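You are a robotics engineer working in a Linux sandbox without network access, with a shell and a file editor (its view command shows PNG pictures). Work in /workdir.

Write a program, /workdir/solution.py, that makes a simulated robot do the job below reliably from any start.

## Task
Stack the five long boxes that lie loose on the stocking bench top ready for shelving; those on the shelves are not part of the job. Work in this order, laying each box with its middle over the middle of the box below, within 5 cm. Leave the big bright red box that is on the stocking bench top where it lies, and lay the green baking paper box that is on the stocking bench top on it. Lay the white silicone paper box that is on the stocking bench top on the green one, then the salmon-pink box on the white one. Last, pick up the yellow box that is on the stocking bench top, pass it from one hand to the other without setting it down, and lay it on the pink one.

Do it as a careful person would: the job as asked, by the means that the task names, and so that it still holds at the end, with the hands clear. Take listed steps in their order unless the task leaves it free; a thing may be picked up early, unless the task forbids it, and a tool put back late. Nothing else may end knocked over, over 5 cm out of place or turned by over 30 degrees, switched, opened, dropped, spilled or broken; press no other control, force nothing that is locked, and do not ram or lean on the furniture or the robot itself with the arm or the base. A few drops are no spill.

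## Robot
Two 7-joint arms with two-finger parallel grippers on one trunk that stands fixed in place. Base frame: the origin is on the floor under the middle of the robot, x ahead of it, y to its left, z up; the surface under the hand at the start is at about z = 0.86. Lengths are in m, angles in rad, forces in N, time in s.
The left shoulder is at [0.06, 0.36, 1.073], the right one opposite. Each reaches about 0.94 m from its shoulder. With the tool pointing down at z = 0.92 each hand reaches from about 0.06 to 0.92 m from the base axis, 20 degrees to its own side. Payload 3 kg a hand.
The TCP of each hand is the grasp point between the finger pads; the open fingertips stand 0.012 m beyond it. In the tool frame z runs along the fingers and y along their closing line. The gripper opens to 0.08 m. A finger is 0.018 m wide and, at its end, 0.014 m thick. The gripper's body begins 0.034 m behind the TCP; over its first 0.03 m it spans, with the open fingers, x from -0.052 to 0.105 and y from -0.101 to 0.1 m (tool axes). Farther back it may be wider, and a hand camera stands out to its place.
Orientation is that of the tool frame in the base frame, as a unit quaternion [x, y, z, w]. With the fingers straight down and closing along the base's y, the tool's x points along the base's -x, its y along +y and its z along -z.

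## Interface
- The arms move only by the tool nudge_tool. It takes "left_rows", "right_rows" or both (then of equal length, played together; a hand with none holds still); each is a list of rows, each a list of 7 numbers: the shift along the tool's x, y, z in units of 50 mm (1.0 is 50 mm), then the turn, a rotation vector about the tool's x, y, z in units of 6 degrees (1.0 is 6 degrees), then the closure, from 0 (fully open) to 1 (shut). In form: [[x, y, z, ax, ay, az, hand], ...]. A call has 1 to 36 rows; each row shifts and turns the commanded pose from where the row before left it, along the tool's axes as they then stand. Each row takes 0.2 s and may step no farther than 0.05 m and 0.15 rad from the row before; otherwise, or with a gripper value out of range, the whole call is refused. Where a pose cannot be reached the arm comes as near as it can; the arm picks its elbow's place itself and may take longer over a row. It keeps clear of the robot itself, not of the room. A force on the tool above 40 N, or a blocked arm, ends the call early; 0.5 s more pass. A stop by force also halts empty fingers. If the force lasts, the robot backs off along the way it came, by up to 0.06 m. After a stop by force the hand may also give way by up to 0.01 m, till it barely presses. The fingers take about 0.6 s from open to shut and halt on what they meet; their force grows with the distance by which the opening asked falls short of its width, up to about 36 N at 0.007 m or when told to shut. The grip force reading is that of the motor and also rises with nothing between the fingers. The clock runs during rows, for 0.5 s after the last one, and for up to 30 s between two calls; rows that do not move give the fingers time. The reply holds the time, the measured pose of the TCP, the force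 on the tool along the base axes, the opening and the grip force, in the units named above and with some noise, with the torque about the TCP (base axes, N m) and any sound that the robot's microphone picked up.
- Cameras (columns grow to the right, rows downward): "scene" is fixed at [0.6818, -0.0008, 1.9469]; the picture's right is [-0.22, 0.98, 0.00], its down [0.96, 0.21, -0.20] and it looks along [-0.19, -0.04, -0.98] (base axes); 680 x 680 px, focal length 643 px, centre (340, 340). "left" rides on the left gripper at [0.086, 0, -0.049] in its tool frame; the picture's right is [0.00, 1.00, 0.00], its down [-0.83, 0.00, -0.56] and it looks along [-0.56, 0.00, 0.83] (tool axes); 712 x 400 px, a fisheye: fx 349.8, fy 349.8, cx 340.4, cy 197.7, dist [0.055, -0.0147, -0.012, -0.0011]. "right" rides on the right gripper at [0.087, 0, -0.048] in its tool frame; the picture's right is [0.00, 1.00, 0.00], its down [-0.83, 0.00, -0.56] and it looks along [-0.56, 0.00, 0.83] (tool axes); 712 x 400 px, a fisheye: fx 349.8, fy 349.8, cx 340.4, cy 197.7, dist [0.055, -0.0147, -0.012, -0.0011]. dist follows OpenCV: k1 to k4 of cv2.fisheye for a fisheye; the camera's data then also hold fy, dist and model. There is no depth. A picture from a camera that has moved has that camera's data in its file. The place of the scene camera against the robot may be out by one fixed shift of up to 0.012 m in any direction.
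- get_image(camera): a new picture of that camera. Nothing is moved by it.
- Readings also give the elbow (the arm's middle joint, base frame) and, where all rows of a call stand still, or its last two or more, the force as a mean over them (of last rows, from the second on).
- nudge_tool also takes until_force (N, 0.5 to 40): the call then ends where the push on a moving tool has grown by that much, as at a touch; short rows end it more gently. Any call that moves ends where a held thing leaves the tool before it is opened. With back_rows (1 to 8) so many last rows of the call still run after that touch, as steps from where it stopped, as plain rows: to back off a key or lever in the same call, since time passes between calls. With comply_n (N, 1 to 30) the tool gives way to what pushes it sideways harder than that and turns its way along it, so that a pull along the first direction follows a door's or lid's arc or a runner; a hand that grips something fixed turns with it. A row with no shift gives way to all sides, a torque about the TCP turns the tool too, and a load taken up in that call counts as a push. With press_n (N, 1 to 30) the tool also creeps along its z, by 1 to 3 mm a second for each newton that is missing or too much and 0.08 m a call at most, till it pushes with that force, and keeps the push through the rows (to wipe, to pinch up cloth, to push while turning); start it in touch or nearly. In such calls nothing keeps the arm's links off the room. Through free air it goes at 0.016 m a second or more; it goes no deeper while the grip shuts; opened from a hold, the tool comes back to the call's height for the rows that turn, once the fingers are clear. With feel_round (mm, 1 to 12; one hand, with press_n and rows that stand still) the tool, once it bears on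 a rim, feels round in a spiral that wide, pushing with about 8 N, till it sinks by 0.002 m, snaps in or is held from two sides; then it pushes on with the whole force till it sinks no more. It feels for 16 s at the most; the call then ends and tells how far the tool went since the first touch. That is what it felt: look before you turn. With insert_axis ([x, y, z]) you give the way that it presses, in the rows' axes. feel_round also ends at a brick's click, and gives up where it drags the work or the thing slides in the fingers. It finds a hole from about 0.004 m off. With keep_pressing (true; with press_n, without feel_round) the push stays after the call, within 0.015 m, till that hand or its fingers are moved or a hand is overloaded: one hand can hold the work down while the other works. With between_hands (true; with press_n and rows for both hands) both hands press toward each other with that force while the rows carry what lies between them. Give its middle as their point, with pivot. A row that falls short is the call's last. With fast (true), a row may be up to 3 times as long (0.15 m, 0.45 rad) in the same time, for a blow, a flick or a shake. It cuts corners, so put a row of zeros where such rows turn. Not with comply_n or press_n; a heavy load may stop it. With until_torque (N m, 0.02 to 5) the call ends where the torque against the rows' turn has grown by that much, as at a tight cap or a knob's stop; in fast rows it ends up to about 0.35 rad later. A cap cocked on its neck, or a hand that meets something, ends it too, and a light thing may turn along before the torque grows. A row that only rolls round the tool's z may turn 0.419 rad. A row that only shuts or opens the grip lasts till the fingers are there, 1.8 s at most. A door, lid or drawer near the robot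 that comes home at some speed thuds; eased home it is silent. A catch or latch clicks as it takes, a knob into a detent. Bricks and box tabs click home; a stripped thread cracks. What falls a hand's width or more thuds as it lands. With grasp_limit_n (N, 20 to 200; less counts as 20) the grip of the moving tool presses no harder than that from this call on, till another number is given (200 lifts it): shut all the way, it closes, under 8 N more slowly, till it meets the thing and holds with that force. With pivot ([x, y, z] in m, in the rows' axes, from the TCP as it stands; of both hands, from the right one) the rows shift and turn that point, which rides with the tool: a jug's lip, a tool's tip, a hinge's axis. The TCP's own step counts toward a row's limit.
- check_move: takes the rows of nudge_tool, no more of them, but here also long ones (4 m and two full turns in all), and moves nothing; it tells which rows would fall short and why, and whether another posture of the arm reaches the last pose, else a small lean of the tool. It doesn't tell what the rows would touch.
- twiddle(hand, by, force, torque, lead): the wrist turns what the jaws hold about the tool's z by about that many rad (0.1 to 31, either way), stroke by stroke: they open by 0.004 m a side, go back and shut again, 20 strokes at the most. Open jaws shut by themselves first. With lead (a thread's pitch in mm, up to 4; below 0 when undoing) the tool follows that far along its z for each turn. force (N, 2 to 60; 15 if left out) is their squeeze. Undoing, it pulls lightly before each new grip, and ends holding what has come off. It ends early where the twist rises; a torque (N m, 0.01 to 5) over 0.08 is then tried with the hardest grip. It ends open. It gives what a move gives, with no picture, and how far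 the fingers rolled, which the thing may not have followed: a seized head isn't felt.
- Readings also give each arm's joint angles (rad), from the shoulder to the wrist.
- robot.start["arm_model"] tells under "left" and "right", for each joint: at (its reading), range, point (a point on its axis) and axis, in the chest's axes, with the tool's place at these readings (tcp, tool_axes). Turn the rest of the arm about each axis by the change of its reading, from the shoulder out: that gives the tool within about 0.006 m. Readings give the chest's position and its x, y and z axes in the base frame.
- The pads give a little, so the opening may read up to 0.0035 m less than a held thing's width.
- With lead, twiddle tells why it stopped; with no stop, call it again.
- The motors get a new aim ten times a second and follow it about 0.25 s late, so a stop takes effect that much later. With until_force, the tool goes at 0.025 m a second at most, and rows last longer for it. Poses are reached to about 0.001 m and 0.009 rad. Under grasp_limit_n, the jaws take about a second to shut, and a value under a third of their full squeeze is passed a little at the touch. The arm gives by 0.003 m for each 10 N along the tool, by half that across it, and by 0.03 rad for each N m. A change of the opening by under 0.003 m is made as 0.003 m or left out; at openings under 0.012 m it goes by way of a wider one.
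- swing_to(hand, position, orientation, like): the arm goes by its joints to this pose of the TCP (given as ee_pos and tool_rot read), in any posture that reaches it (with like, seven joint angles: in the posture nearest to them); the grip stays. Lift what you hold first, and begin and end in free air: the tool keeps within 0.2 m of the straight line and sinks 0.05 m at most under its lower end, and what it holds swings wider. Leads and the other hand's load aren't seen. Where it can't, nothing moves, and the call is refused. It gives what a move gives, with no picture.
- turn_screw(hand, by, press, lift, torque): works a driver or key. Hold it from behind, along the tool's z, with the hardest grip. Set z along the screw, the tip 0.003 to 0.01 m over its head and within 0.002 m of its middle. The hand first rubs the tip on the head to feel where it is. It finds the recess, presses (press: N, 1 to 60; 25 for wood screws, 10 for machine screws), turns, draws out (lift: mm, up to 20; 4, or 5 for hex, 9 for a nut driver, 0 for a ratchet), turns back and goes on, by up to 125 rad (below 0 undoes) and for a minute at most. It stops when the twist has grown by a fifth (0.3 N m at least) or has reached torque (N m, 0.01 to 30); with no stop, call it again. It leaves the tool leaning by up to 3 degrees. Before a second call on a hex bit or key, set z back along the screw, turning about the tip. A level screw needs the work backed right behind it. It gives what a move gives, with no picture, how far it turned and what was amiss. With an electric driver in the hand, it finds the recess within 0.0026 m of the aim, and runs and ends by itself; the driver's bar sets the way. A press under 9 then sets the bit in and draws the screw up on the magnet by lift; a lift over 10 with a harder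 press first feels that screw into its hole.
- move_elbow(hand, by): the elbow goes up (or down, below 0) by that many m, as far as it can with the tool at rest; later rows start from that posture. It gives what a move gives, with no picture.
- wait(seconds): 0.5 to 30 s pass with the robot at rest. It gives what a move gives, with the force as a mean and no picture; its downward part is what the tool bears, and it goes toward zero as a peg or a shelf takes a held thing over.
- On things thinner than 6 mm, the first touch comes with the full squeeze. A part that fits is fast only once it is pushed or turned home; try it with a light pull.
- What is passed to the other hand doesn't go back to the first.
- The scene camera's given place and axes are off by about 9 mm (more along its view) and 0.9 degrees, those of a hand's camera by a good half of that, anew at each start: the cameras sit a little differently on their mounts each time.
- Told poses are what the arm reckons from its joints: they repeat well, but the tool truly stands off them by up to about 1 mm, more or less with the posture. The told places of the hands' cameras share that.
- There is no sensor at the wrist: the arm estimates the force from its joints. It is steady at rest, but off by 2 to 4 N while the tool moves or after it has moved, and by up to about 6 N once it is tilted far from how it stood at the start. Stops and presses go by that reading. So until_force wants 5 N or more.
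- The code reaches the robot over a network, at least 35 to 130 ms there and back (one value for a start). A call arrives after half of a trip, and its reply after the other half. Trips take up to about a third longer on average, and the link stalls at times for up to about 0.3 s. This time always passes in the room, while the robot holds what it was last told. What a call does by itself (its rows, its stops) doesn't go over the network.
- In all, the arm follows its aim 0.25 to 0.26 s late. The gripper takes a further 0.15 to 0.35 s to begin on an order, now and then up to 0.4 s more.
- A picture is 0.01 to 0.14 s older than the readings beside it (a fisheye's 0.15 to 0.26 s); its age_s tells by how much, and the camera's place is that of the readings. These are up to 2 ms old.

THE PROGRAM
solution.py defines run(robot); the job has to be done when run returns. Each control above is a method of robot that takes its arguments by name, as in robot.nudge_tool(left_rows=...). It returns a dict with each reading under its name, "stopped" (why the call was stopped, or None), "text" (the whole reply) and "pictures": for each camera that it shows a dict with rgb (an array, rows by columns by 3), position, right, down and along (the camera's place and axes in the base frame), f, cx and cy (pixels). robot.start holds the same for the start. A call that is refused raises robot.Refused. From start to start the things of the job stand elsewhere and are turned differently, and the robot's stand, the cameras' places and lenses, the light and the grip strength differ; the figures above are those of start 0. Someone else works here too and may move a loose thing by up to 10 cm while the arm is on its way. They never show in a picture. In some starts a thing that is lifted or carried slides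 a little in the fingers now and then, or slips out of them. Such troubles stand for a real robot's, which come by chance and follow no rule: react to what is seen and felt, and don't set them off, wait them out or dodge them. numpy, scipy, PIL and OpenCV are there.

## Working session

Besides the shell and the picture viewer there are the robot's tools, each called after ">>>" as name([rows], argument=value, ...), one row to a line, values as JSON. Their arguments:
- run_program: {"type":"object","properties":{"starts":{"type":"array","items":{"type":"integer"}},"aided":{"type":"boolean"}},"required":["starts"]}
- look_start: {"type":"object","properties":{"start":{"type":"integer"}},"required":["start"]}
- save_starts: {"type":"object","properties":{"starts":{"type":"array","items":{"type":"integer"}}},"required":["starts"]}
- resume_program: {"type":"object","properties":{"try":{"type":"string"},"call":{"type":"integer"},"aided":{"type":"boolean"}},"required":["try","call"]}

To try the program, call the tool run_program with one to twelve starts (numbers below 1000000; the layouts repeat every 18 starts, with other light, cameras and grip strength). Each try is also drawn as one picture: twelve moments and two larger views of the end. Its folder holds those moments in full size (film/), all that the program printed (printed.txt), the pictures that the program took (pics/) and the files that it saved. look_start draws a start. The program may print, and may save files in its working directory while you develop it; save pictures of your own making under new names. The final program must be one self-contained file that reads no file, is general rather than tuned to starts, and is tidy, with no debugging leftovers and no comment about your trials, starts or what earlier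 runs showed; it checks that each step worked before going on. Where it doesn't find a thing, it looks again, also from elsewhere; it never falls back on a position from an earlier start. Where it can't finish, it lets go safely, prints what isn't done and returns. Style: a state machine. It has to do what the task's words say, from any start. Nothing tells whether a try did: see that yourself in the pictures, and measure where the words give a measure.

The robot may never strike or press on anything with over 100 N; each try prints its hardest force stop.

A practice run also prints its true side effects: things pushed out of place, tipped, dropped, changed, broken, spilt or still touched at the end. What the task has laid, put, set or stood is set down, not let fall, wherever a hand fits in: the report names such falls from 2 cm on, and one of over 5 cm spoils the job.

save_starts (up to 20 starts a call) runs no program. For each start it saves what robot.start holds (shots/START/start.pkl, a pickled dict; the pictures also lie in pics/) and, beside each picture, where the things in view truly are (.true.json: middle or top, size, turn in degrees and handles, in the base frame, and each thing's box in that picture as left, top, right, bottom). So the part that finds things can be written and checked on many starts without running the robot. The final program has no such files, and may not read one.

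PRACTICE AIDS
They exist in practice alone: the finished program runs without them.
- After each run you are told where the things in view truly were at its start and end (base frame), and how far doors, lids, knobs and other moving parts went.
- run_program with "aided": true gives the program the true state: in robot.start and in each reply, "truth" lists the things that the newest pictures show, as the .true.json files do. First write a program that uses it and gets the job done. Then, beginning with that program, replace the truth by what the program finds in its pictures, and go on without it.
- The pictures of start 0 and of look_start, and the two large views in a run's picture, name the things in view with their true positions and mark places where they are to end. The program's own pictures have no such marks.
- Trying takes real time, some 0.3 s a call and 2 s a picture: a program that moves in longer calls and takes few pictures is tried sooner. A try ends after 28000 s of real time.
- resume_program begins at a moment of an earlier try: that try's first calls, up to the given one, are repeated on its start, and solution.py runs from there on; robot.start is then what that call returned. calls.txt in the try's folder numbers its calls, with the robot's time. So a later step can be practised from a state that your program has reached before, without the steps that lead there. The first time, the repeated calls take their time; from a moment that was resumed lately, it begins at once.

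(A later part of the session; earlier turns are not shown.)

```bash
cd /workdir && cat src/c_body.py src/d_plan.py
```

```text
# ---------------------------------------------------------------- the robot's body

FULL_OPENING = 0.08
GRIP_LIMIT = 20    # N; the cartons give way under a harder grip
ARM_LENGTH = 0.719   # from the shoulder to the wrist
WRIST_OFFSET = 0.088  # from the wrist to the tool's z axis
HAND_LENGTH = 0.207  # from there to the TCP
DOWN = np.diag([1.0, -1.0, -1.0])


def other_hand(hand):
    return "left" if hand == "right" else "right"


def shoulder(hand):
    return np.array([0.06, HANDS[hand] * 0.36, 1.073])


def upright_tool(position, yaw):
    return Frame(np.array(position, float), turn(yaw * UP) @ DOWN)


def parking(hand):
    """Out of the scene camera's way, with the hand's camera looking across the bench."""
    return upright_tool([0.37, HANDS[hand] * 0.58, 1.2], HANDS[hand] * 90 * DEG)


def reach_left(hand, tool):
    """How much farther the arm could stretch."""
    x, y, z = tool.local(shoulder(hand))
    return ARM_LENGTH - np.hypot(np.hypot(x, y) - WRIST_OFFSET, z + HAND_LENGTH)


def within_reach(hand, tool, spare=0.008):
    """The pose, drawn level towards the shoulder as far as need be."""
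    for _ in range(3):
        inward = (shoulder(hand) - tool.centre) * [1, 1, 0]
        tool = tool.moved(inward / np.linalg.norm(inward) * max(0.0, spare - reach_left(hand, tool)))
    return tool


def wrist_twist(hand, tool):
    """The tool's yaw at which the last joint is in the middle of its range, and the turn from it."""
    x, y, _ = tool.centre - shoulder(hand)
    middle = np.arctan2(y, x) + HANDS[hand] * 135 * DEG
    return middle, wrap(tool.yaw - middle)


def hand_points(hand, tool, opening):
    """Points on the undersides of the fingers, the gripper, its camera, the wrist and the forearm."""
    fingers = [[x, side * (opening / 2 + thickness), z] for x, side, (thickness, z) in
               product((-0.01, 0.01), (-1, 1), ((0, 0.012), (0.014, 0.012), (0.02, -0.012), (0.027, -0.03)))]
    body = grid([-0.03, 0.03], np.linspace(-0.102, 0.102, 9), [-0.034])
    fittings = grid([-0.052, 0.07, 0.105], [-0.016, 0.016], [-0.035])
    back = (shoulder(hand) - tool.centre) * [1, 1, 0]
    back /= np.linalg.norm(back)
    arm = grid(np.arange(0.04, 0.35, 0.05), [-0.08, -0.04, 0, 0.04, 0.08, 0.12])
    arm = (tool.world(np.array([0, 0, -HAND_LENGTH])) + arm[:, :1] * back
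           + arm[:, 1:] * HANDS[hand] * np.cross(UP, back) + (0.15 * arm[:, :1] - 0.085) * UP)
    return np.vstack([tool.world(np.vstack([fingers, body, fittings])), arm])


def clearance(points, boxes):
    """The least distance by which the points pass beside or over the boxes."""
    return min((np.maximum(box.beside(points), box.above(points)).min() for box in boxes), default=1.0)


def joint_frames(model, readings, hand):
    """A point on each joint's axis, and the axis, in the base frame."""
    axes, origin = np.array(readings["chest axes"]).T, np.array(readings["chest position"])
    frames = []
    for angle, rest, point, axis in zip(readings[f"{hand}_joint angles"], model["at"], model["point"], model["axis"]):
        frames.append((origin + axes @ point, axes @ axis))
        axes = axes @ turn((angle - rest) * np.array(axis))
        origin = frames[-1][0] - axes @ point
    return frames


def pose_numbers(hand, tool):
    """Place, yaw and lean. The yaw is unwrapped so that no straight blend passes the joint's stop."""
    yaw = sum(wrist_twist(hand, tool))
    lean = Rotation.from_matrix(upright_tool(tool.centre, yaw).axes.T @ tool.axes).as_rotvec()
    return np.r_[tool.centre, yaw, lean]


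def numbers_pose(numbers):
    return upright_tool(numbers[:3], numbers[3]).shifted([0, 0, 0, *numbers[4:]])


class Arms:
    """The robot's controls, by poses instead of rows."""

    def __init__(self, robot):
        self.robot = robot
        self.readings = robot.start
        self.models = robot.start["arm_model"]
        self.cameras = {name: Camera(name) for name in ("scene", *HANDS)}
        self.aims = {hand: self.tool(hand) for hand in HANDS}
        self.closure = dict.fromkeys(HANDS, 0.0)

    def tool(self, hand):
        return Frame(np.array(self.readings[f"{hand}_ee_pos"]),
                     Rotation.from_quat(self.readings[f"{hand}_tool_rot"]).as_matrix())

    def opening(self, hand):
        return self.readings[f"{hand}_gripper_width"]

    def holds(self, hand, name):
        return (self.readings[f"{hand}_grasp_force"] > 6
                and abs(self.opening(hand) - SIZES[name][1] + 0.001) < 0.007)

    def look(self, camera):
        return self.view(camera, self.robot.get_image(camera=camera))

    def view(self, camera, reply):
        return View(self.cameras[camera], reply["pictures"][camera], self._balls(camera))

    def _balls(self, camera):
        """Balls (x, y, z, radius) that cover the parts of the robot that the camera may see."""
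        balls = []

        def limb(start, end, radius):
            count = int(np.linalg.norm(end - start) / (0.6 * radius)) + 2
            balls.extend([*centre, radius] for centre in np.linspace(start, end, count))

        for hand, side in HANDS.items():
            tool, finger = self.tool(hand), self.opening(hand) / 2 + 0.008
            parts = [([0, y * finger, 0.003], [0, y * (finger + 0.01), -0.035], 0.016) for y in (-1, 1)]
            if hand != camera:
                parts += [([0, -0.08, -0.065], [0, 0.08, -0.065], 0.045),
                          ([-0.035, 0, -0.05], [0.095, 0, -0.055], 0.028),
                          ([0, 0, -0.11], [0, 0, -0.26], 0.062),
                          ([0, 0, -0.13], [0, side * 0.06, -0.13], 0.05)]
                frames = joint_frames(self.models[hand], self.readings, hand)
                elbow, (wrist, hinge) = frames[3][0], frames[5]
                bulge = -side * 0.075 * hinge
                limb(shoulder(hand), elbow, 0.10)
                limb(elbow, (elbow + wrist) / 2, 0.09)
                limb((elbow + wrist + bulge) / 2, wrist + bulge, 0.075)
                limb(wrist + bulge, wrist, 0.07)
                limb(wrist, tool.world(np.array([0, 0, -HAND_LENGTH])), 0.07)
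            for start, end, radius in parts:
                limb(*tool.world(np.array([start, end])), radius)
        return np.array(balls)

    def _nudge(self, hand, rows, **options):
        try:
            self.readings = self.robot.nudge_tool(**{f"{hand}_rows": rows}, grasp_limit_n=GRIP_LIMIT, **options)
        except self.robot.Refused as refusal:
            raise Setback(f"the {hand} arm refused a move: {refusal}") from refusal
        return self.readings["stopped"]

    def set_opening(self, hand, opening):
        self.closure[hand] = 1 - opening / FULL_OPENING
        for _ in range(3):
            self._nudge(hand, [[0.0] * 6 + [self.closure[hand]]] * 2)
            if abs(self.opening(hand) - opening) < 0.004 or (not opening and self.readings[f"{hand}_grasp_force"] > 10):
                break

    def follow(self, hand, poses, step=0.045, **options):
        """Move through the poses, starting and ending gently. Returns why it stopped, or None."""
        pose = self.aims[hand]
        numbers = np.array([pose_numbers(hand, each) for each in (pose, *poses)])
        legs = np.diff(numbers, axis=0)
        turning = np.abs(legs[:, 3]) + np.linalg.norm(legs[:, 4:], axis=1)
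        spans = np.maximum(np.linalg.norm(legs[:, :3], axis=1) / step, turning / (3 * step)) + 1e-6
        marks = np.r_[0, np.cumsum(spans)]
        count = int(marks[-1]) + 3
        paces = np.minimum(np.minimum(np.arange(1, count + 1), np.arange(count, 0, -1)), 3)
        rows = []
        for mark in np.cumsum(paces) / paces.sum() * marks[-1]:
            after = numbers_pose(np.array([np.interp(mark, marks, column) for column in numbers.T]))
            change = pose.inverse() @ after
            rotation = Rotation.from_matrix(change.axes).as_rotvec()
            rows.append([*map(float, np.r_[change.centre / 0.05, rotation / (6 * DEG)]), self.closure[hand]])
            pose = after
        rows.append([0.0] * 6 + [self.closure[hand]])
        for first in range(0, len(rows), 36):
            stopped = self._nudge(hand, rows[first:first + 36], **options)
            if stopped:
                break
        on_aim = not stopped and self.tool(hand).near(pose, 0.004, 2 * DEG)
        self.aims[hand] = pose if on_aim else self.tool(hand)
        return stopped

    def move(self, hand, poses, step=0.045):
        """Move through the poses in free air."""
        stopped = self.follow(hand, poses, step)
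        if not stopped and not self.tool(hand).near(poses[-1], 0.005, 2 * DEG):
            stopped = self.follow(hand, poses[-1:], step)
        if stopped or not self.tool(hand).near(poses[-1], 0.012, 4 * DEG):
            raise Setback(f"the {hand} hand did not get there: {stopped or 'it fell short'}")

    def feel(self, hand, pose, force, step):
        """Move straight towards the pose till something is touched. Returns whether it was."""
        stopped = self.follow(hand, [pose], step, until_force=force)
        return bool(stopped)


# ---------------------------------------------------------------- planning

PASS_TILT = 8 * DEG     # both wrists lean outward, so that the fingers can be close together
GIVER_OFFSET = 0.056    # from the middle of the box; much more, and it tips in the fingers
TAKER_OFFSET = 0.048
PASS_FOOT = BENCH_Z + 0.07
CARRY_FOOT = BENCH_Z + 0.045
CLUTTER_TOP = BENCH_Z + 0.10


@dataclass(frozen=True)
class Grip:
    """How a hand takes a box from above, with its fingers on the long sides."""
    way: int            # whether the hand's camera lies along the box's axis (1) or against it (-1)
    offset: float       # of the fingers from the box's middle, towards the camera
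    depth: float        # of the TCP under the box's top
    opening: float      # of the fingers before they shut
    tilt: float = 0.0   # of the wrist towards the camera
    lean: float = 0.0   # of the wrist across the box; the box follows as the fingers shut

    def tool(self, box):
        axes = turn([self.lean, 0, 0]) @ np.diag([self.way, -self.way, -1]) @ turn([0, -self.tilt, 0])
        return box @ Frame(np.array([self.way * self.offset, 0, box.half[2] - self.depth]), axes)

    def shut(self):
        return replace(self, lean=0.0)

    @property
    def cost(self):
        return (30 * abs(self.offset) + 100 * (0.023 - self.depth) + 60 * (FULL_OPENING - self.opening)
                + 5 * abs(self.tilt) + 14 * abs(self.lean))


def grips(name, giving=False):
    """The ways to take a box, the most secure first."""
    openings = (FULL_OPENING, SIZES[name][1] + 0.012)
    leans = np.array([0, -5, 5, -11, 11]) * DEG
    if giving:
        ways = product((1, -1), [GIVER_OFFSET], [0.019], openings, [PASS_TILT], leans)
    else:
        offsets = (0, -0.02, 0.02, -0.038, 0.038)
        ways = [*product((1, -1), offsets, (0.023, 0.019, 0.015), openings, [0], leans),
                *product((1, -1), offsets, [0.018], openings, (-PASS_TILT, PASS_TILT), [0])]
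    return sorted((Grip(*way) for way in ways), key=lambda grip: grip.cost)


def taker_grip(giver_grip):
    return Grip(-giver_grip.way, TAKER_OFFSET, giver_grip.depth, FULL_OPENING, PASS_TILT)


@dataclass
class Errand:
    """One box to be taken somewhere."""
    name: str
    hand: str
    grip: Grip
    goal: Box
    cost: float
    stacking: bool = False
    meeting: Box = None  # where it is passed to the other hand, if it is


def stack_of(boxes):
    """The boxes that lie as they should, from the bottom up."""
    stack = [boxes["red"]]
    for name in ORDER[1:]:
        if name not in boxes or not stack[-1].bears_squarely(boxes[name]):
            break
        stack.append(boxes[name])
    return stack


def apart_from(boxes, *names):
    return [box for name, box in boxes.items() if name not in names]


def swept_parts(hand, tool, held):
    """Points of the hand, and of the box in it if there is one."""
    return [hand_points(hand, tool, FULL_OPENING)] + ([(tool @ held).underside()] if held else [])


class Planner:
    """Chooses the next errand, and the ways that the hands go."""

    def __init__(self, bench):
        self.bench = bench
        self.failed = []  # poses of the tool that did not work out

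    def pose_cost(self, hand, tool, opening, obstacles, gap_needed=0.005):
        spare = min(reach_left(hand, tool), reach_left(hand, tool.moved(0.03 * UP)))
        if spare < 0.008 or abs(wrist_twist(hand, tool)[1]) > 140 * DEG:
            return np.inf
        points = hand_points(hand, tool, opening)
        gap = min(clearance(points, obstacles), self.bench.off_carton(points) + 0.003) - gap_needed
        if gap < 0:
            return np.inf
        low = points[points[:, 2] < CLUTTER_TOP]
        return (2 * ramp(gap, 0.012, 0) + ramp(spare, 0.035, 0.008) + 0.15 * self.bench.cluttered(low).sum()
                + 0.3 * abs(wrap(tool.yaw - HANDS[hand] * 90 * DEG))
                + 2 * sum(tool.near(failed, 0.012, 4 * DEG) for failed in self.failed))

    def best_end(self, hand, grip, start, goal, obstacles):
        """Which way round the hand lays the box at the goal, and at what cost."""
        yaw = pose_numbers(hand, grip.tool(start))[3]
        options = []
        for end in (goal, goal.reversed()):
            tool = grip.shut().tool(end)
            swing = abs(pose_numbers(hand, tool)[3] - yaw)
            options.append((self.pose_cost(hand, tool, grip.opening, obstacles) + 0.4 * swing, end))
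        return min(options, key=lambda option: option[0])

    def carry(self, box, goal, obstacles, hands=HANDS):
        """The best errand that takes the box to the goal in one hand, or None."""
        best, best_cost = None, np.inf
        for hand in hands:
            if min(reach_left(hand, upright_tool(end.centre, 0)) for end in (box, goal)) < -0.08:
                continue
            for grip in grips(box.name):
                if grip.cost >= best_cost:
                    break
                cost = grip.cost + self.pose_cost(hand, grip.tool(box), grip.opening, obstacles)
                if cost < best_cost:
                    end_cost, end = self.best_end(hand, grip, box, goal, obstacles)
                    if cost + end_cost < best_cost:
                        best_cost = cost + end_cost
                        best = Errand(box.name, hand, grip, end, best_cost)
        return best

    def meeting_place(self, box, goal, obstacles):
        """A place low over the bare bench where both hands can hold the box, lying along y."""
        grip = Grip(1, GIVER_OFFSET, 0.019, FULL_OPENING, PASS_TILT)
        options = []
        for xy in grid(np.arange(0.38, 0.68, 0.03), np.arange(-0.2, 0.36, 0.04)):
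            place = Box.flat(box.name, xy, 90 * DEG, PASS_FOOT)
            cost = (np.linalg.norm(xy - box.centre[:2]) + np.linalg.norm(xy - goal.centre[:2]) + abs(xy[1])
                    + 2 * ramp(self.bench.inland(place.centre), 0.12, 0.02)
                    + ramp(self.bench.room(place.underside()).min(), 0.03, 0)
                    + 2 * ramp(min(other.beside(place.underside()).min() for other in obstacles), 0.10, 0))
            options.append((cost, place))
        for _, place in sorted(options, key=lambda option: option[0]):
            right = taker_grip(grip).tool(place)
            tools = (("left", grip.tool(place)), ("right", right), ("right", right.moved([0, -0.08, 0.1])))
            if clearance(place.underside(), obstacles) > 0.03 and all(
                    self.pose_cost(hand, tool, FULL_OPENING, obstacles, 0.025) < np.inf for hand, tool in tools):
                return place
        return None

    def hand_over(self, box, goal, obstacles):
        """The best errand that takes the box to the goal through both hands, or None."""
        place = self.meeting_place(box, goal, obstacles)
        errands = []
        for hand, grip in product(HANDS, grips(box.name, giving=True) if place else ()):
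            meeting = place if grip.way == HANDS[hand] else place.reversed()
            cost = grip.cost + self.pose_cost(hand, grip.tool(box), grip.opening, obstacles)
            swing = pose_numbers(hand, grip.tool(box))[3] - pose_numbers(hand, grip.tool(meeting))[3]
            end_cost, end = self.best_end(other_hand(hand), taker_grip(grip), meeting, goal, obstacles)
            errands.append(Errand(box.name, hand, grip, end, cost + 0.4 * abs(swing) + end_cost, meeting=meeting))
        return min((errand for errand in errands if errand.cost < np.inf), key=lambda errand: errand.cost, default=None)

    def can_take(self, box, obstacles):
        return not any(box.bears(other) for other in obstacles) and any(
            self.pose_cost(hand, grip.tool(box), grip.opening, obstacles) < np.inf
            for hand, grip in product(HANDS, grips(box.name)))

    def free_spots(self, box, obstacles, stack):
        """Places on the bare bench for the box, clear of the stack at its full height; the best first."""
        tower = Box.flat("red", stack.centre, stack.yaw, BENCH_Z + 0.25)
        places = grid(np.arange(0.36, 0.88, 0.02), np.arange(-0.7, 0.5, 0.02), [BENCH_Z])
        spots = []
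        for yaw in np.arange(0, 180, 15) * DEG:
            shape = Box.flat(box.name, (0, 0), yaw)
            feet = places[:, None] + shape.underside() * [1, 1, 0]
            jaws = places[:, None] + grid([-0.03, 0.03], np.linspace(-0.1, 0.1, 5), [0]) @ shape.axes.T
            room = self.bench.room(feet).min(1)
            gap = np.min([other.beside(feet).min(1) for other in obstacles], axis=0)
            head_room = tower.beside(jaws).min(1)
            costs = (np.linalg.norm(places[:, :2] - box.centre[:2], axis=1)
                     + 0.5 * np.linalg.norm(places[:, :2] - stack.centre[:2], axis=1)
                     + 0.15 * abs(wrap(yaw - box.yaw, np.pi)) + 0.1 * abs(wrap(yaw - stack.yaw, np.pi))
                     + 0.15 * (ramp(room, 0.05, 0.015) + ramp(gap, 0.08, 0.035) + ramp(head_room, 0.05, 0.015)
                               + ramp(self.bench.inland(places), 0.12, 0.04)))
            good = (room > 0.015) & (gap > 0.035) & (head_room > 0.015)
            spots += [(cost, place, yaw) for cost, place in zip(costs[good], places[good])]
        spots.sort(key=lambda spot: spot[0])
        return (Box.flat(box.name, place, yaw) for _, place, yaw in spots)

    def set_aside(self, box, boxes, to_pass):
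        """An errand that lays the box where it is in no one's way and can be stacked from, or None."""
        obstacles = apart_from(boxes, box.name)
        pile = [boxes["red"]]
        for name in ORDER[1:ORDER.index(box.name) + 1]:
            pile.append(pile[-1].carrying(name))
        goal = pile.pop()
        middle = grips(box.name)[:2]

        def suits(hand, spot, around):
            return min(self.pose_cost(hand, grip.tool(spot), grip.opening, around) for grip in middle) < 1.0

        takers = [hand for hand in HANDS if self.carry(box, box, obstacles, [hand])]
        layers = [hand for hand in HANDS if self.carry(goal, goal, pile, [hand])]
        pickers = [other_hand(hand) for hand in layers] if to_pass and box.name == ORDER[-1] else layers
        for spot in self.free_spots(box, obstacles, boxes["red"]) if takers and pickers else ():
            if (any(suits(hand, spot, obstacles) for hand in takers)
                    and any(suits(hand, spot, obstacles + pile) for hand in pickers)):
                errand = self.carry(box, spot, obstacles, takers)
                if errand:
                    return errand
        return None

    def next_errand(self, boxes, to_pass):
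        """The next box onto the stack; or first, whatever has to be moved for that. None if stuck."""
        stack = stack_of(boxes)
        box = boxes[ORDER[len(stack)]]
        goal = stack[-1].carrying(box.name)
        obstacles = apart_from(boxes, box.name)
        loose = [other for other in obstacles if other not in stack]
        on_top = [other for other in loose if any(below.bears(other) for below in (box, *stack))]
        if on_top:
            return self.set_aside(max(on_top, key=lambda other: other.top), boxes, to_pass)
        for other in loose:
            later = apart_from({**boxes, box.name: goal}, other.name)
            if not self.can_take(other, later) and self.can_take(other, apart_from(boxes, other.name)):
                errand = self.set_aside(other, boxes, to_pass)
                if errand:
                    return errand
        errand = (self.hand_over if to_pass and box.name == ORDER[-1] else self.carry)(box, goal, obstacles)
        if errand:
            return replace(errand, stacking=True)
        if self.can_take(box, obstacles):
            return self.set_aside(box, boxes, to_pass)
        for other in loose:
            if self.can_take(box, apart_from(boxes, box.name, other.name)):
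                return self.set_aside(other, boxes, to_pass)
        return self.set_aside(stack[-1], boxes, to_pass) if len(stack) > 1 else None

    def route(self, hand, start, goal, obstacles, held=None):
        """Poses from start to goal: straight as seen from above, or bent to keep off the carton."""
        ends = np.array([pose_numbers(hand, start), pose_numbers(hand, goal)])
        length = np.linalg.norm(ends[1, :2] - ends[0, :2]) + 0.2 * abs(ends[1, 3] - ends[0, 3])
        marks = np.linspace(0, length, int(length / 0.012) + 2)
        options = []
        for bend in (0.0, 0.06, 0.12, 0.18):
            numbers = np.linspace(*ends, len(marks))
            numbers[:, 0] -= np.minimum(bend, np.minimum(marks, length - marks))
            poses = self.lifted(hand, numbers, marks, obstacles, held)
            gaps = [self.bench.off_carton(part) for pose in poses for part in swept_parts(hand, pose, held)]
            options.append((np.sum(ramp(np.array(gaps), 0.035, -0.035) ** 2) + bend, poses))
            if min(gaps) > 0.035:
                break
        return min(options, key=lambda option: option[0])[1] + [goal]

    def lifted(self, hand, numbers, marks, obstacles, held):
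        """The poses along a way, as high as it takes. A held box goes no higher than that."""
        if held is not None:
            numbers[:, 2] = BENCH_Z
        gap = 0.025 if held is not None else 0.04
        for _ in range(2):
            needed = []
            for pose in (within_reach(hand, numbers_pose(row)) for row in numbers):
                points = np.vstack(swept_parts(hand, pose, held))
                lifts = [0.0, CARRY_FOOT - points[:, 2].min(), *(CLUTTER_TOP - points[self.bench.cluttered(points), 2])]
                for box in obstacles:
                    lifts.extend(gap - box.above(points[box.beside(points) < gap]))
                needed.append(pose.centre[2] + max(lifts))
            numbers[:, 2] = np.max(needed - 3 * np.abs(marks[:, None] - marks), axis=1)
        return [within_reach(hand, numbers_pose(row)) for row in numbers]

    def side_step(self, hand, held, start, goal, obstacles):
        """Where the held box waits beside the stack, so that it is over the stack's edge only briefly."""
        options = []
        for side in (-0.16, -0.13, 0.13, 0.16):
            place = goal.shifted([0, side, 0, 0, 0, 0]).moved(0.025 * UP)
            tool = place @ held.inverse()
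            beneath = [box for box in obstacles if box.foot < BENCH_Z + 0.03]
            cost = (np.linalg.norm(place.centre[:2] - start.centre[:2]) - 2 * abs(side)
                    + 0.5 * (goal.local(start.centre)[1] * side < -0.008)
                    + 0.6 * ramp(self.bench.inland(place.centre), 0.06, 0.0)
                    + 0.3 * ramp(min(box.beside(place.underside()).min() for box in beneath), 0.02, 0)
                    + 0.6 * self.bench.cluttered(place.underside()).any()
                    + 3 * ramp(self.bench.off_carton(np.vstack(swept_parts(hand, tool, held))), 0.05, 0.01)
                    + 5 * max(0.0, 0.02 - reach_left(hand, tool)))
            options.append((cost, within_reach(hand, tool, 0.015)))
        return min(options, key=lambda option: option[0])[1]
```

```bash
cd /workdir && cat src/e_job.py src/z_dev.py dev/build.sh
```

```text
# ---------------------------------------------------------------- the job

MAX_SETBACKS = 14
MAX_STEPS = 250
CARRY_STEP = 0.035   # m in a row, with a box in the hand
SIGHT_HEIGHT = 0.15  # of the TCP over the grasp, for a look at a box
LOOKOUTS = {"right": ((0.50, -0.50), (0.70, -0.55), (0.50, -0.80), (0.60, -0.20)),
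            "left": ((0.50, 0.50), (0.68, 0.50), (0.50, 0.75), (0.60, 0.20))}


class State(Enum):
    SURVEY = auto()   # look over the whole bench
    PLAN = auto()     # choose the next errand
    SIGHT = auto()    # look at the box from close by
    GRASP = auto()    # take it and lift it
    PASS = auto()     # pass it to the other hand
    AIM = auto()      # bring it beside the stack and look at both
    LAY = auto()      # set it down and let go
    VERIFY = auto()   # see that it lies as it should
    RECOVER = auto()  # get the hands free after a setback
    DONE = auto()
    GIVE_UP = auto()


class Job:
    """The state machine. Each state's method does its step, checks it and names the next state."""

    def __init__(self, robot):
        self.arms = Arms(robot)
        self.first_views = [self.arms.view(hand, robot.start) for hand in HANDS]
        self.planner = None
        self.boxes = {}       # where the boxes lie, but for a held one
        self.errand = None
        self.hand = None      # the hand at work
        self.held = None      # the box in that hand, in the tool's axes
        self.dropped = None   # the name of a box that was last known to be in a hand
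        self.doubted = None   # a box's place that the last look before a grasp did not bear out
        self.passed = False   # whether the last box has gone from hand to hand
        self.confirmed = False  # whether nothing was touched since the last survey
        self.setbacks = 0

    def run(self):
        steps = {State.SURVEY: self.survey, State.PLAN: self.plan, State.SIGHT: self.sight,
                 State.GRASP: self.grasp, State.PASS: self.pass_over, State.AIM: self.aim,
                 State.LAY: self.lay, State.VERIFY: self.verify, State.RECOVER: self.recover}
        state = State.SURVEY
        for _ in range(MAX_STEPS):
            try:
                state = steps[state]()
            except Setback as setback:
                print(f"Setback in {state.name.lower()}: {setback}")
                self.setbacks += 1
                state = State.RECOVER if self.setbacks < MAX_SETBACKS else State.GIVE_UP
            if state in (State.DONE, State.GIVE_UP):
                break
        if state is State.DONE:
            print("The five boxes are stacked.")
        else:
            self.give_up()

    # ---- moving

    def travel(self, hand, goal):
        """Take a hand, and the box in it if there is one, to a pose by a clear way."""
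        held = self.held if hand == self.hand else None
        start = self.arms.aims[hand]
        if self.planner:
            poses = self.planner.route(hand, start, goal, self.boxes.values(), held)
        else:
            poses = [start.moved(max(0.0, goal.centre[2] - 0.1 - start.centre[2]) * UP), goal]
        self.arms.move(hand, poses, CARRY_STEP if held else 0.045)
        if held:
            self.check_hold()

    def park(self, *hands):
        for hand in hands:
            if not self.arms.tool(hand).near(parking(hand), 0.02, 5 * DEG):
                self.travel(hand, parking(hand))

    def check_hold(self):
        if not self.arms.holds(self.hand, self.held.name):
            raise Setback(f"the {self.held.name} box is no longer in the fingers")

    def held_box(self):
        return self.arms.tool(self.hand) @ self.held

    def withdraw(self, hand, opening=FULL_OPENING, outward=0.0):
        """Open the fingers and lift them clear of the box between them."""
        self.arms.set_opening(hand, opening)
        tool = self.arms.aims[hand]
        self.arms.move(hand, [within_reach(hand, tool.moved(0.05 * UP + outward * tool.axes[:, 0]), 0.003)], 0.02)

    # ---- seeing

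    def in_the_way(self, name):
        """The boxes that may hide this one."""
        held = [self.held_box()] if self.held and self.held.name != name else []
        return apart_from(self.boxes, name) + held

    def is_covered(self, box):
        return any(box.bears(other) and abs(wrap(box.yaw - other.yaw, np.pi)) < 20 * DEG
                   for other in self.boxes.values())

    def settled(self, found):
        """The fit, made again lying flat if the box is as good as level on the bench or on another."""
        box, others = found.box, self.in_the_way(found.box.name)
        floors = [BENCH_Z] + [other.top for other in others if other.beside(box.centre) < 0.005]
        floor = min(floors, key=lambda level: abs(level - box.foot))
        if abs(floor - box.foot) > 0.016 or box.slope > 3 * DEG:
            return found
        views = [outline.view for outline in found.outlines]
        return fit(Box.flat(box.name, box.centre, box.yaw, floor), views, LYING, others)

    def find_again(self, view, box, radius=0.13):
        """The fit of a box at or near its known place and at the same height, or None."""
        others = self.in_the_way(box.name)
        aslant = box.slope > 3 * DEG
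        found = fit(box, [view], ANYHOW if aslant else LYING, others)
        if found.sides > 30 and found.support > (0.7 if aslant else 0.88):
            return found
        if aslant:
            return None
        found, merit = find(view, box, radius, 45 * DEG, LYING, others)
        return found if merit > 0.15 and found.support > 0.65 else None

    def find_anywhere(self, view, name):
        guess = Box.flat(name, (0.6, -0.08), 0.0)
        found, merit = find(view, guess, 0.7, 90 * DEG, LEVEL, self.in_the_way(name))
        return self.settled(found) if merit > 0.2 else None

    def find_close_up(self, view, box):
        """The fit of a box under the hand's camera, also if it lies aslant or higher than thought."""
        found = self.find_again(view, box)
        if found and found.support > 0.85:
            return found
        options = [found] if found else []
        for rise in (0.0, 0.03, 0.06, -0.03):
            if box.foot + rise > BENCH_Z - 0.01:
                guess = Box.flat(box.name, box.centre, box.yaw, box.foot + rise)
                free, merit = find(view, guess, 0.13, 45 * DEG, ANYHOW, self.in_the_way(box.name))
                if merit > 0.15 and free.box.foot > BENCH_Z - 0.016:
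                    options.append(self.settled(free))
        best = max(options, key=lambda option: option.support, default=None)
        return best if best and best.support > 0.65 else None

    def looked_twice(self, box):
        """Whether the box was doubted at this place before, and has been sighted there again since."""
        before, self.doubted = self.doubted, box
        return before is not None and before.name == box.name and before.near(box, 0.006, 1.5 * DEG)

    def notice_moves(self, view, skip=None):
        """Follow the boxes that the view shows to have been moved. Returns their names."""
        moved = []
        for name, box in list(self.boxes.items()):
            if name == skip or self.is_covered(box):
                continue
            found = self.find_again(view, box)
            if found and not found.box.near(box, 0.015, 3 * DEG) and found.ends >= 4 and found.support > 0.8:
                self.relocate(found.box)
                moved.append(name)
        return moved

    def relocate(self, box):
        """Note a box's new place; the boxes that it covered are taken to have gone with it."""
        before = self.boxes[box.name]
        beneath = [other for other in self.boxes.values() if other.bears(before) and self.is_covered(other)]
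        for other in beneath:
            self.boxes[other.name] = box @ before.inverse() @ other
        self.boxes[box.name] = box

    def sense_hold(self, scene=None):
        """See how the box sits in the fingers: its depth and tip from the hand, its shift from the scene."""
        tool, guess = self.arms.tool(self.hand), self.held_box()
        box = guess
        close = fit_held(guess, tool.centre, self.arms.look(self.hand))
        if close.support > 0.6 and close.sides >= 12:
            box = self.between_fingers(close.box, guess.local(close.box.centre)[0])
        if scene:
            others = self.in_the_way(box.name)
            (match, score), = search(scene, box, 0.13, 0.0, others)
            if score > 0.1 and abs(box.local(match.centre)[1]) < 0.02:
                slid = box.shifted([box.local(match.centre)[0], 0, 0, 0, 0, 0])
                far = fit(slid, [scene], LYING * [1, 0.2, 0, 0, 0, 0.2], others)
                if far.ends >= 4 and far.support > 0.6:
                    box = self.between_fingers(far.box)
        self.held = tool.inverse() @ box

    def between_fingers(self, box, shift_back=0.0):
        """The box put square and midway between the fingers of the hand at work."""
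        tool = self.arms.tool(self.hand)
        held = tool.inverse() @ box.shifted([-shift_back, 0, 0, 0, 0, 0])
        across = np.array([0.0, np.sign(held.axes[1, 1]), 0.0])
        along = held.axes[:, 0] * [1, 0, 1] / np.linalg.norm(held.axes[::2, 0])
        axes = np.column_stack([along, across, np.cross(along, across)])
        return tool @ replace(held, centre=held.centre * [1, 0, 1], axes=axes)

    def calibrate(self, scene):
        """Fit the three cameras' errors and the boxes' places to each other, from several views."""
        outlines = []
        for view in (scene, *self.first_views, *map(self.arms.look, HANDS)):
            seen = dict(self.boxes)
            for _ in range(2):
                fits = []
                for name, box in seen.items():
                    found, merit = find(view, box, 0.06, 4 * DEG, LEVEL, apart_from(seen, name))
                    if merit > 0.15 and found.support > 0.6:
                        seen[name] = found.box
                        fits.append(found)
            outlines += [found.outlines[0] for found in fits]
        if outlines:
            flat = {name: Box.flat(name, box.centre, box.yaw) for name, box in self.boxes.items()}
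            self.boxes, _ = adjust(flat, outlines, 2 * LYING, list(self.arms.cameras.values()))

    def recount_stack(self, scene):
        """Find the top of the stack. The boxes under it are kept; the others are to be found anew."""
        pile = stack_of(self.boxes) if "red" in self.boxes else []
        if pile and ORDER[len(pile):len(pile) + 1] == (self.dropped,):
            pile.append(pile[-1].carrying(self.dropped))
        self.boxes = {}
        while len(pile) > 1:
            guess = pile.pop()
            found, merit = find(scene, guess, 0.15, 90 * DEG, LYING)
            on_bench = Box.flat(guess.name, guess.centre, guess.yaw)
            in_place = found and found.box.near(guess, 0.015, 3 * DEG)
            if merit > 0.15 and (in_place or merit > find(scene, on_bench, 0.3, 90 * DEG, LYING)[1]):
                self.boxes = {box.name: box for box in (*pile, guess)}
                if guess.name == self.dropped or not in_place and self.find_again(scene, pile[-1], 0.01):
                    self.boxes[guess.name] = found.box
                elif not in_place:
                    self.relocate(found.box)
                return

    # ---- the states

    def survey(self):
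        self.park(*HANDS)
        scene = self.arms.look("scene")
        self.recount_stack(scene)
        self.dropped = None
        for name in ("red", "green", "yellow", "pink", "white"):
            found = None if name in self.boxes else self.find_anywhere(scene, name)
            if found:
                self.boxes[name] = found.box
        if not self.planner and self.boxes:
            self.calibrate(scene)
            self.planner = Planner(Bench(scene, self.boxes.values()))
        for hand, places in LOOKOUTS.items():
            for xy in places:
                missing = [name for name in ORDER if name not in self.boxes]
                if missing:
                    self.travel(hand, within_reach(hand, upright_tool([*xy, 1.2], parking(hand).yaw)))
                    view = self.arms.look(hand)
                    for found in filter(None, (self.find_anywhere(view, name) for name in missing)):
                        self.boxes[found.box.name] = found.box
            self.park(hand)
        self.confirmed = True
        return State.PLAN

    def plan(self):
        if "red" not in self.boxes or not self.planner:
            raise Setback("the red box is not to be seen")
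        height = len(stack_of(self.boxes))
        if height == len(ORDER):
            return State.DONE if self.confirmed else State.SURVEY
        if ORDER[height] not in self.boxes:
            raise Setback(f"the {ORDER[height]} box is not to be seen")
        self.errand = self.planner.next_errand(self.boxes, not self.passed)
        if not self.errand:
            raise Setback(f"there is no way to take the {ORDER[height]} box")
        self.hand = self.errand.hand
        return State.SIGHT

    def sight(self):
        hand, box = self.hand, self.boxes[self.errand.name]
        self.park(other_hand(hand))
        above = self.errand.grip.shut().tool(Box.flat(box.name, box.centre, box.yaw, box.foot)).moved(SIGHT_HEIGHT * UP)
        for back in (0.0, -0.08, 0.15):
            self.travel(hand, within_reach(hand, above.shifted([back, 0, 0, 0, 0, 0])))
            view = self.arms.look(hand)
            found = self.find_close_up(view, box)
            if found and found.ends >= 4:
                self.boxes[box.name] = found.box
                moved = self.notice_moves(view, box.name) or not found.box.near(box, 0.01, 2.5 * DEG)
                return State.PLAN if moved else State.GRASP
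        raise Setback(f"the {box.name} box is not where it was")

    def grasp(self):
        hand, grip, box = self.hand, self.errand.grip, self.boxes[self.errand.name]
        if abs(self.arms.opening(hand) - grip.opening) > 0.004:
            self.arms.set_opening(hand, grip.opening)
        self.arms.move(hand, [within_reach(hand, grip.tool(box).moved((grip.depth + 0.03) * UP), 0.003)], 0.03)
        found = self.find_close_up(self.arms.look(hand), box)
        in_place = found and found.box.near(box, 0.03, 2.5 * DEG) and abs(box.local(found.box.centre)[1]) < 0.007
        if not in_place and not self.looked_twice(box):
            return State.SIGHT
        self.confirmed = False
        tool = grip.tool(box)
        for _ in range(2):
            if not self.arms.feel(hand, tool, 9, 0.005):
                break
        if not self.arms.tool(hand).near(tool, 0.005, 3 * DEG):
            self.planner.failed.append(tool)
            raise Setback(f"the hand met something on its way down to the {box.name} box")
        self.arms.set_opening(hand, 0.0)
        if not self.arms.holds(hand, box.name):
            raise Setback(f"the fingers did not shut on the {box.name} box")
        expected = grip.shut().tool(box).inverse() @ self.boxes.pop(box.name)
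        self.held, self.dropped = expected, box.name
        self.arms.move(hand, [within_reach(hand, tool.moved(0.03 * UP), 0.003)], 0.012)
        self.check_hold()
        scene = self.arms.look("scene")
        self.sense_hold(scene)
        self.notice_moves(scene)
        if not self.held.near(expected, 0.03, 6 * DEG):
            self.arms.feel(hand, tool, 6, 0.005)
            self.let_go(self.held_box())
            raise Setback(f"the {box.name} box sat badly in the fingers")
        return State.PASS if self.errand.meeting else State.AIM if self.errand.stacking else State.LAY

    def pass_over(self):
        giver, taker, name = self.hand, other_hand(self.hand), self.errand.name
        self.travel(giver, self.errand.meeting @ self.held.inverse())
        self.sense_hold()
        if self.held_box().slope > 2 * DEG:
            self.arms.move(giver, [self.errand.meeting @ self.held.inverse()], 0.015)
        grip = taker_grip(self.errand.grip)
        self.arms.set_opening(taker, grip.opening)
        outward = HANDS[taker] * np.array([0.0, 1.0, 0.0])
        self.travel(taker, grip.tool(self.held_box()).moved(0.1 * UP + 0.08 * outward))
        self.check_hold()
        found = fit(self.held_box(), [self.arms.look(taker)], HELD, reaches=(0.02, 0.01, 0.005, 0.003))
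        if found.support < 0.6:
            raise Setback(f"the {taker} hand does not see the {name} box in the {giver} one")
        self.held = self.arms.tool(giver).inverse() @ self.between_fingers(found.box)
        box = self.held_box()
        giver_offset = self.errand.grip.way * box.local(self.arms.tool(giver).centre)[0]
        grip = replace(grip, offset=GIVER_OFFSET + TAKER_OFFSET - giver_offset)
        if grip.offset > TAKER_OFFSET + 0.016:
            raise Setback(f"the {name} box has slid too far to be passed")
        tool = grip.tool(box)
        self.arms.move(taker, [tool.moved(0.045 * UP + 0.03 * outward), tool.moved(0.045 * UP + 0.008 * outward)], 0.025)
        self.check_hold()
        for _ in range(2):
            if not self.arms.feel(taker, tool, 8, 0.005):
                break
        if not self.arms.tool(taker).near(tool, 0.005, 3 * DEG):
            raise Setback(f"the {taker} hand met something on its way to the {name} box")
        self.arms.set_opening(taker, 0.0)
        if not self.arms.holds(taker, name):
            raise Setback(f"the {taker} hand did not get hold of the {name} box")
        self.hand = taker
        self.held = self.arms.tool(taker).inverse() @ self.between_fingers(box)
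        self.withdraw(giver, outward=0.02)
        self.check_hold()
        self.passed = True
        self.park(giver)
        self.check_hold()
        self.sense_hold()
        return State.AIM

    def aim(self):
        errand = self.errand
        below = ORDER[ORDER.index(errand.name) - 1]
        for _ in range(3):
            goal = self.boxes[below].carrying(errand.name)
            errand.goal = goal if abs(wrap(goal.yaw - errand.goal.yaw)) < 90 * DEG else goal.reversed()
            self.travel(self.hand, self.planner.side_step(self.hand, self.held, self.held_box(), errand.goal,
                                                          list(self.boxes.values())))
            scene = self.arms.look("scene")
            self.sense_hold(scene)
            if below not in self.notice_moves(scene):
                return State.LAY
        raise Setback("the stack does not stay in its place")

    def lay(self):
        hand, goal = self.hand, self.errand.goal
        self.travel(hand, (goal @ self.held.inverse()).moved(0.025 * UP))
        self.sense_hold()
        tool = goal @ self.held.inverse()
        self.arms.move(hand, [tool.moved(0.012 * UP)], 0.012)
        for _ in range(3):
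            self.check_hold()
            touched = self.arms.feel(hand, tool.moved(-0.012 * UP), 6, 0.003)
            height = self.arms.tool(hand).centre[2] - tool.centre[2]
            if not touched or height < 0.005:
                break
        self.check_hold()
        if not touched or height > 0.02:
            raise Setback(f"the {goal.name} box did not come to rest where it should")
        if self.errand.stacking and ORDER[ORDER.index(goal.name) - 1] in self.notice_moves(self.arms.look("scene")):
            self.arms.move(hand, [tool.moved(0.025 * UP)], 0.012)
            return State.AIM
        self.let_go(goal)
        return State.VERIFY

    def let_go(self, box):
        self.boxes[box.name] = box
        self.held = self.dropped = None
        self.withdraw(self.hand, self.errand.grip.opening if not self.errand.stacking else FULL_OPENING)

    def verify(self):
        hand, box = self.hand, self.boxes[self.errand.name]
        yaw = self.arms.tool(hand).yaw
        self.travel(hand, within_reach(hand, upright_tool(box.centre + (box.half[2] + 0.13) * UP, yaw)))
        found = self.find_close_up(self.arms.look(hand), box)
        if not found or abs(found.box.foot - box.foot) > 0.012:
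            raise Setback(f"the {box.name} box does not lie where it was laid")
        self.boxes[box.name] = found.box
        return State.PLAN

    def recover(self):
        if self.held and not self.arms.holds(self.hand, self.held.name):
            self.held = None
        for hand in HANDS:
            if not (self.held and hand == self.hand) and self.arms.tool(hand).centre[2] < parking(hand).centre[2] - 0.01:
                self.withdraw(hand, outward=0.02 if self.held else 0.0)
        if not self.held:
            return State.SURVEY
        self.park(other_hand(self.hand))
        obstacles = list(self.boxes.values())
        for spot in self.planner.free_spots(self.held_box(), obstacles, self.boxes["red"]):
            for goal in sorted((spot, spot.reversed()), key=lambda end: abs(wrap(end.yaw - self.held_box().yaw))):
                if self.planner.pose_cost(self.hand, goal @ self.held.inverse(), FULL_OPENING, obstacles) < 1.5:
                    self.errand = replace(self.errand, goal=goal, stacking=False, meeting=None)
                    return State.LAY
        return State.GIVE_UP

    def give_up(self):
        """Set down what is held, clear the hands and say what is left to do."""
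        try:
            if self.recover() is State.LAY:
                self.lay()
            elif self.held:
                self.arms.feel(self.hand, self.arms.tool(self.hand).moved((BENCH_Z - 0.01 - self.held_box().foot) * UP), 6, 0.005)
                self.let_go(self.held_box())
            self.park(*HANDS)
        except Setback as setback:
            print(f"Setback in clearing the hands: {setback}")
        height = len(stack_of(self.boxes)) if "red" in self.boxes else 1
        print("Not done. Not seen to be stacked:", ", ".join(ORDER[height:]) or "the last look at the stack failed")


def run(robot):
    Job(robot).run()


# ---- development wrapper
import builtins, pickle, time as _time, traceback
_LOG = open('log.txt', 'w')
_N = {'red':'zip bag box','green':'baking paper box','white':'silicone paper box','pink':'kitchen foil box','yellow':'cling film box'}
def log(*a): builtins.print(*a, file=_LOG, flush=True)
_J = []
def print(*a):
    log('!!', *a); builtins.print(f"[{_J[0].arms.readings['t']:.0f}s]", *[str(x)[:130] for x in a])
class _Spy:
    def __init__(s, robot):
        s._r = robot; s.start = robot.start; s.Refused = robot.Refused; s.calls = []; s.truth = {}; s.note('start', {}, robot.start)
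    def note(s, k, kw, r):
        s.calls.append((k, kw, {a: b for a, b in r.items() if a != 'pictures'}))
        for t in r.get('truth') or []:
            for n, m in _N.items():
                if t['name'] == m:
                    o = s.truth.get(n); j = _J[0] if _J else None
                    if o and np.linalg.norm(np.subtract(o['centre'], t['centre'])) > 0.004 and j and n in j.boxes and np.linalg.norm(j.boxes[n].centre - t['centre']) > 0.008:
                        log(f"   MOVED {n} call {len(s.calls)-1} t {r.get('t')} {o['centre']} {o['yaw']} -> {t['centre']} {t['yaw']} tilt {t['tilt']} L {r.get('left_ee_pos')} R {r.get('right_ee_pos')}")
                    s.truth[n] = t
        if r.get('stopped'):
            h = 'left' if 'left_rows' in kw else 'right'
            log(f"   stop call {len(s.calls)-1} {r['stopped'][:90]} at {r[h+'_ee_pos']} F {r[h+'_contact_force']}")
    def __getattr__(s, k):
        def f(**kw):
            r = getattr(s._r, k)(**kw); s.note(k, kw, r); return r
        return f
def _err(spy, b):
    t = spy.truth.get(b.name)
    s = f"{b.name[0]}({b.centre[0]:.3f},{b.centre[1]:.3f},{b.centre[2]:.3f},{b.yaw/DEG:.0f},{b.slope/DEG:.1f})"
    if t:
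        e = (b.centre - t['centre']) @ b.axes * 1000
        s += f"e[{e[0]:.0f},{e[1]:.0f},{e[2]:.0f},{wrap(b.yaw/DEG-t['yaw'],180):.1f},t{t['tilt']}]"
    return s
def run(robot):
    spy = _Spy(robot); job = Job(spy); _J.append(job)
    def wrap_state(n):
        f = getattr(job, n)
        def g(*a):
            c = _time.process_time(); r = f(*a); e = job.errand
            s = f"{n:9s} t{job.arms.readings['t']:.0f} call{len(spy.calls)-1} cpu{_time.process_time()-c:.1f} "
            if n == 'survey': s += ' '.join(_err(spy, b) for b in job.boxes.values()) + ' cam ' + str({k: np.round(c.error*[1e3,1e3,1e3,57,57,57],1).tolist() for k, c in job.arms.cameras.items()})
            elif n == 'plan' and r is State.SIGHT: s += f"{e.name} {e.hand} {'stack' if e.stacking else 'aside'} c{e.cost:.1f} grip{np.round([e.grip.way,e.grip.offset,e.grip.depth,e.grip.opening,e.grip.tilt/DEG,e.grip.lean/DEG],3).tolist()} goal {np.round(e.goal.centre,3)} {e.goal.yaw/DEG:.0f} meet {e.meeting and np.round(e.meeting.centre,2)}"
            elif job.held: s += 'held ' + _err(spy, job.held_box()) + f" F{job.arms.readings[job.hand+'_grasp_force']} q{job.arms.readings[job.hand+'_joint angles']}"
            elif e and e.name in job.boxes: s += _err(spy, job.boxes[e.name])
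            log(s); return r
        setattr(job, n, g)
    for n in 'survey plan sight grasp pass_over aim lay verify recover'.split(): wrap_state(n)
    try: job.run()
    except Exception: log(traceback.format_exc()); raise
    finally: pickle.dump(spy.calls, open('calls.pkl', 'wb'))
#!/bin/bash
cd /workdir; cat src/[a-e]_*.py > dev/clean.py
if [ "$1" = clean ]; then cp dev/clean.py solution.py; else cat dev/clean.py src/z_dev.py > solution.py; fi
python3 -m py_compile solution.py && wc -l solution.py
```

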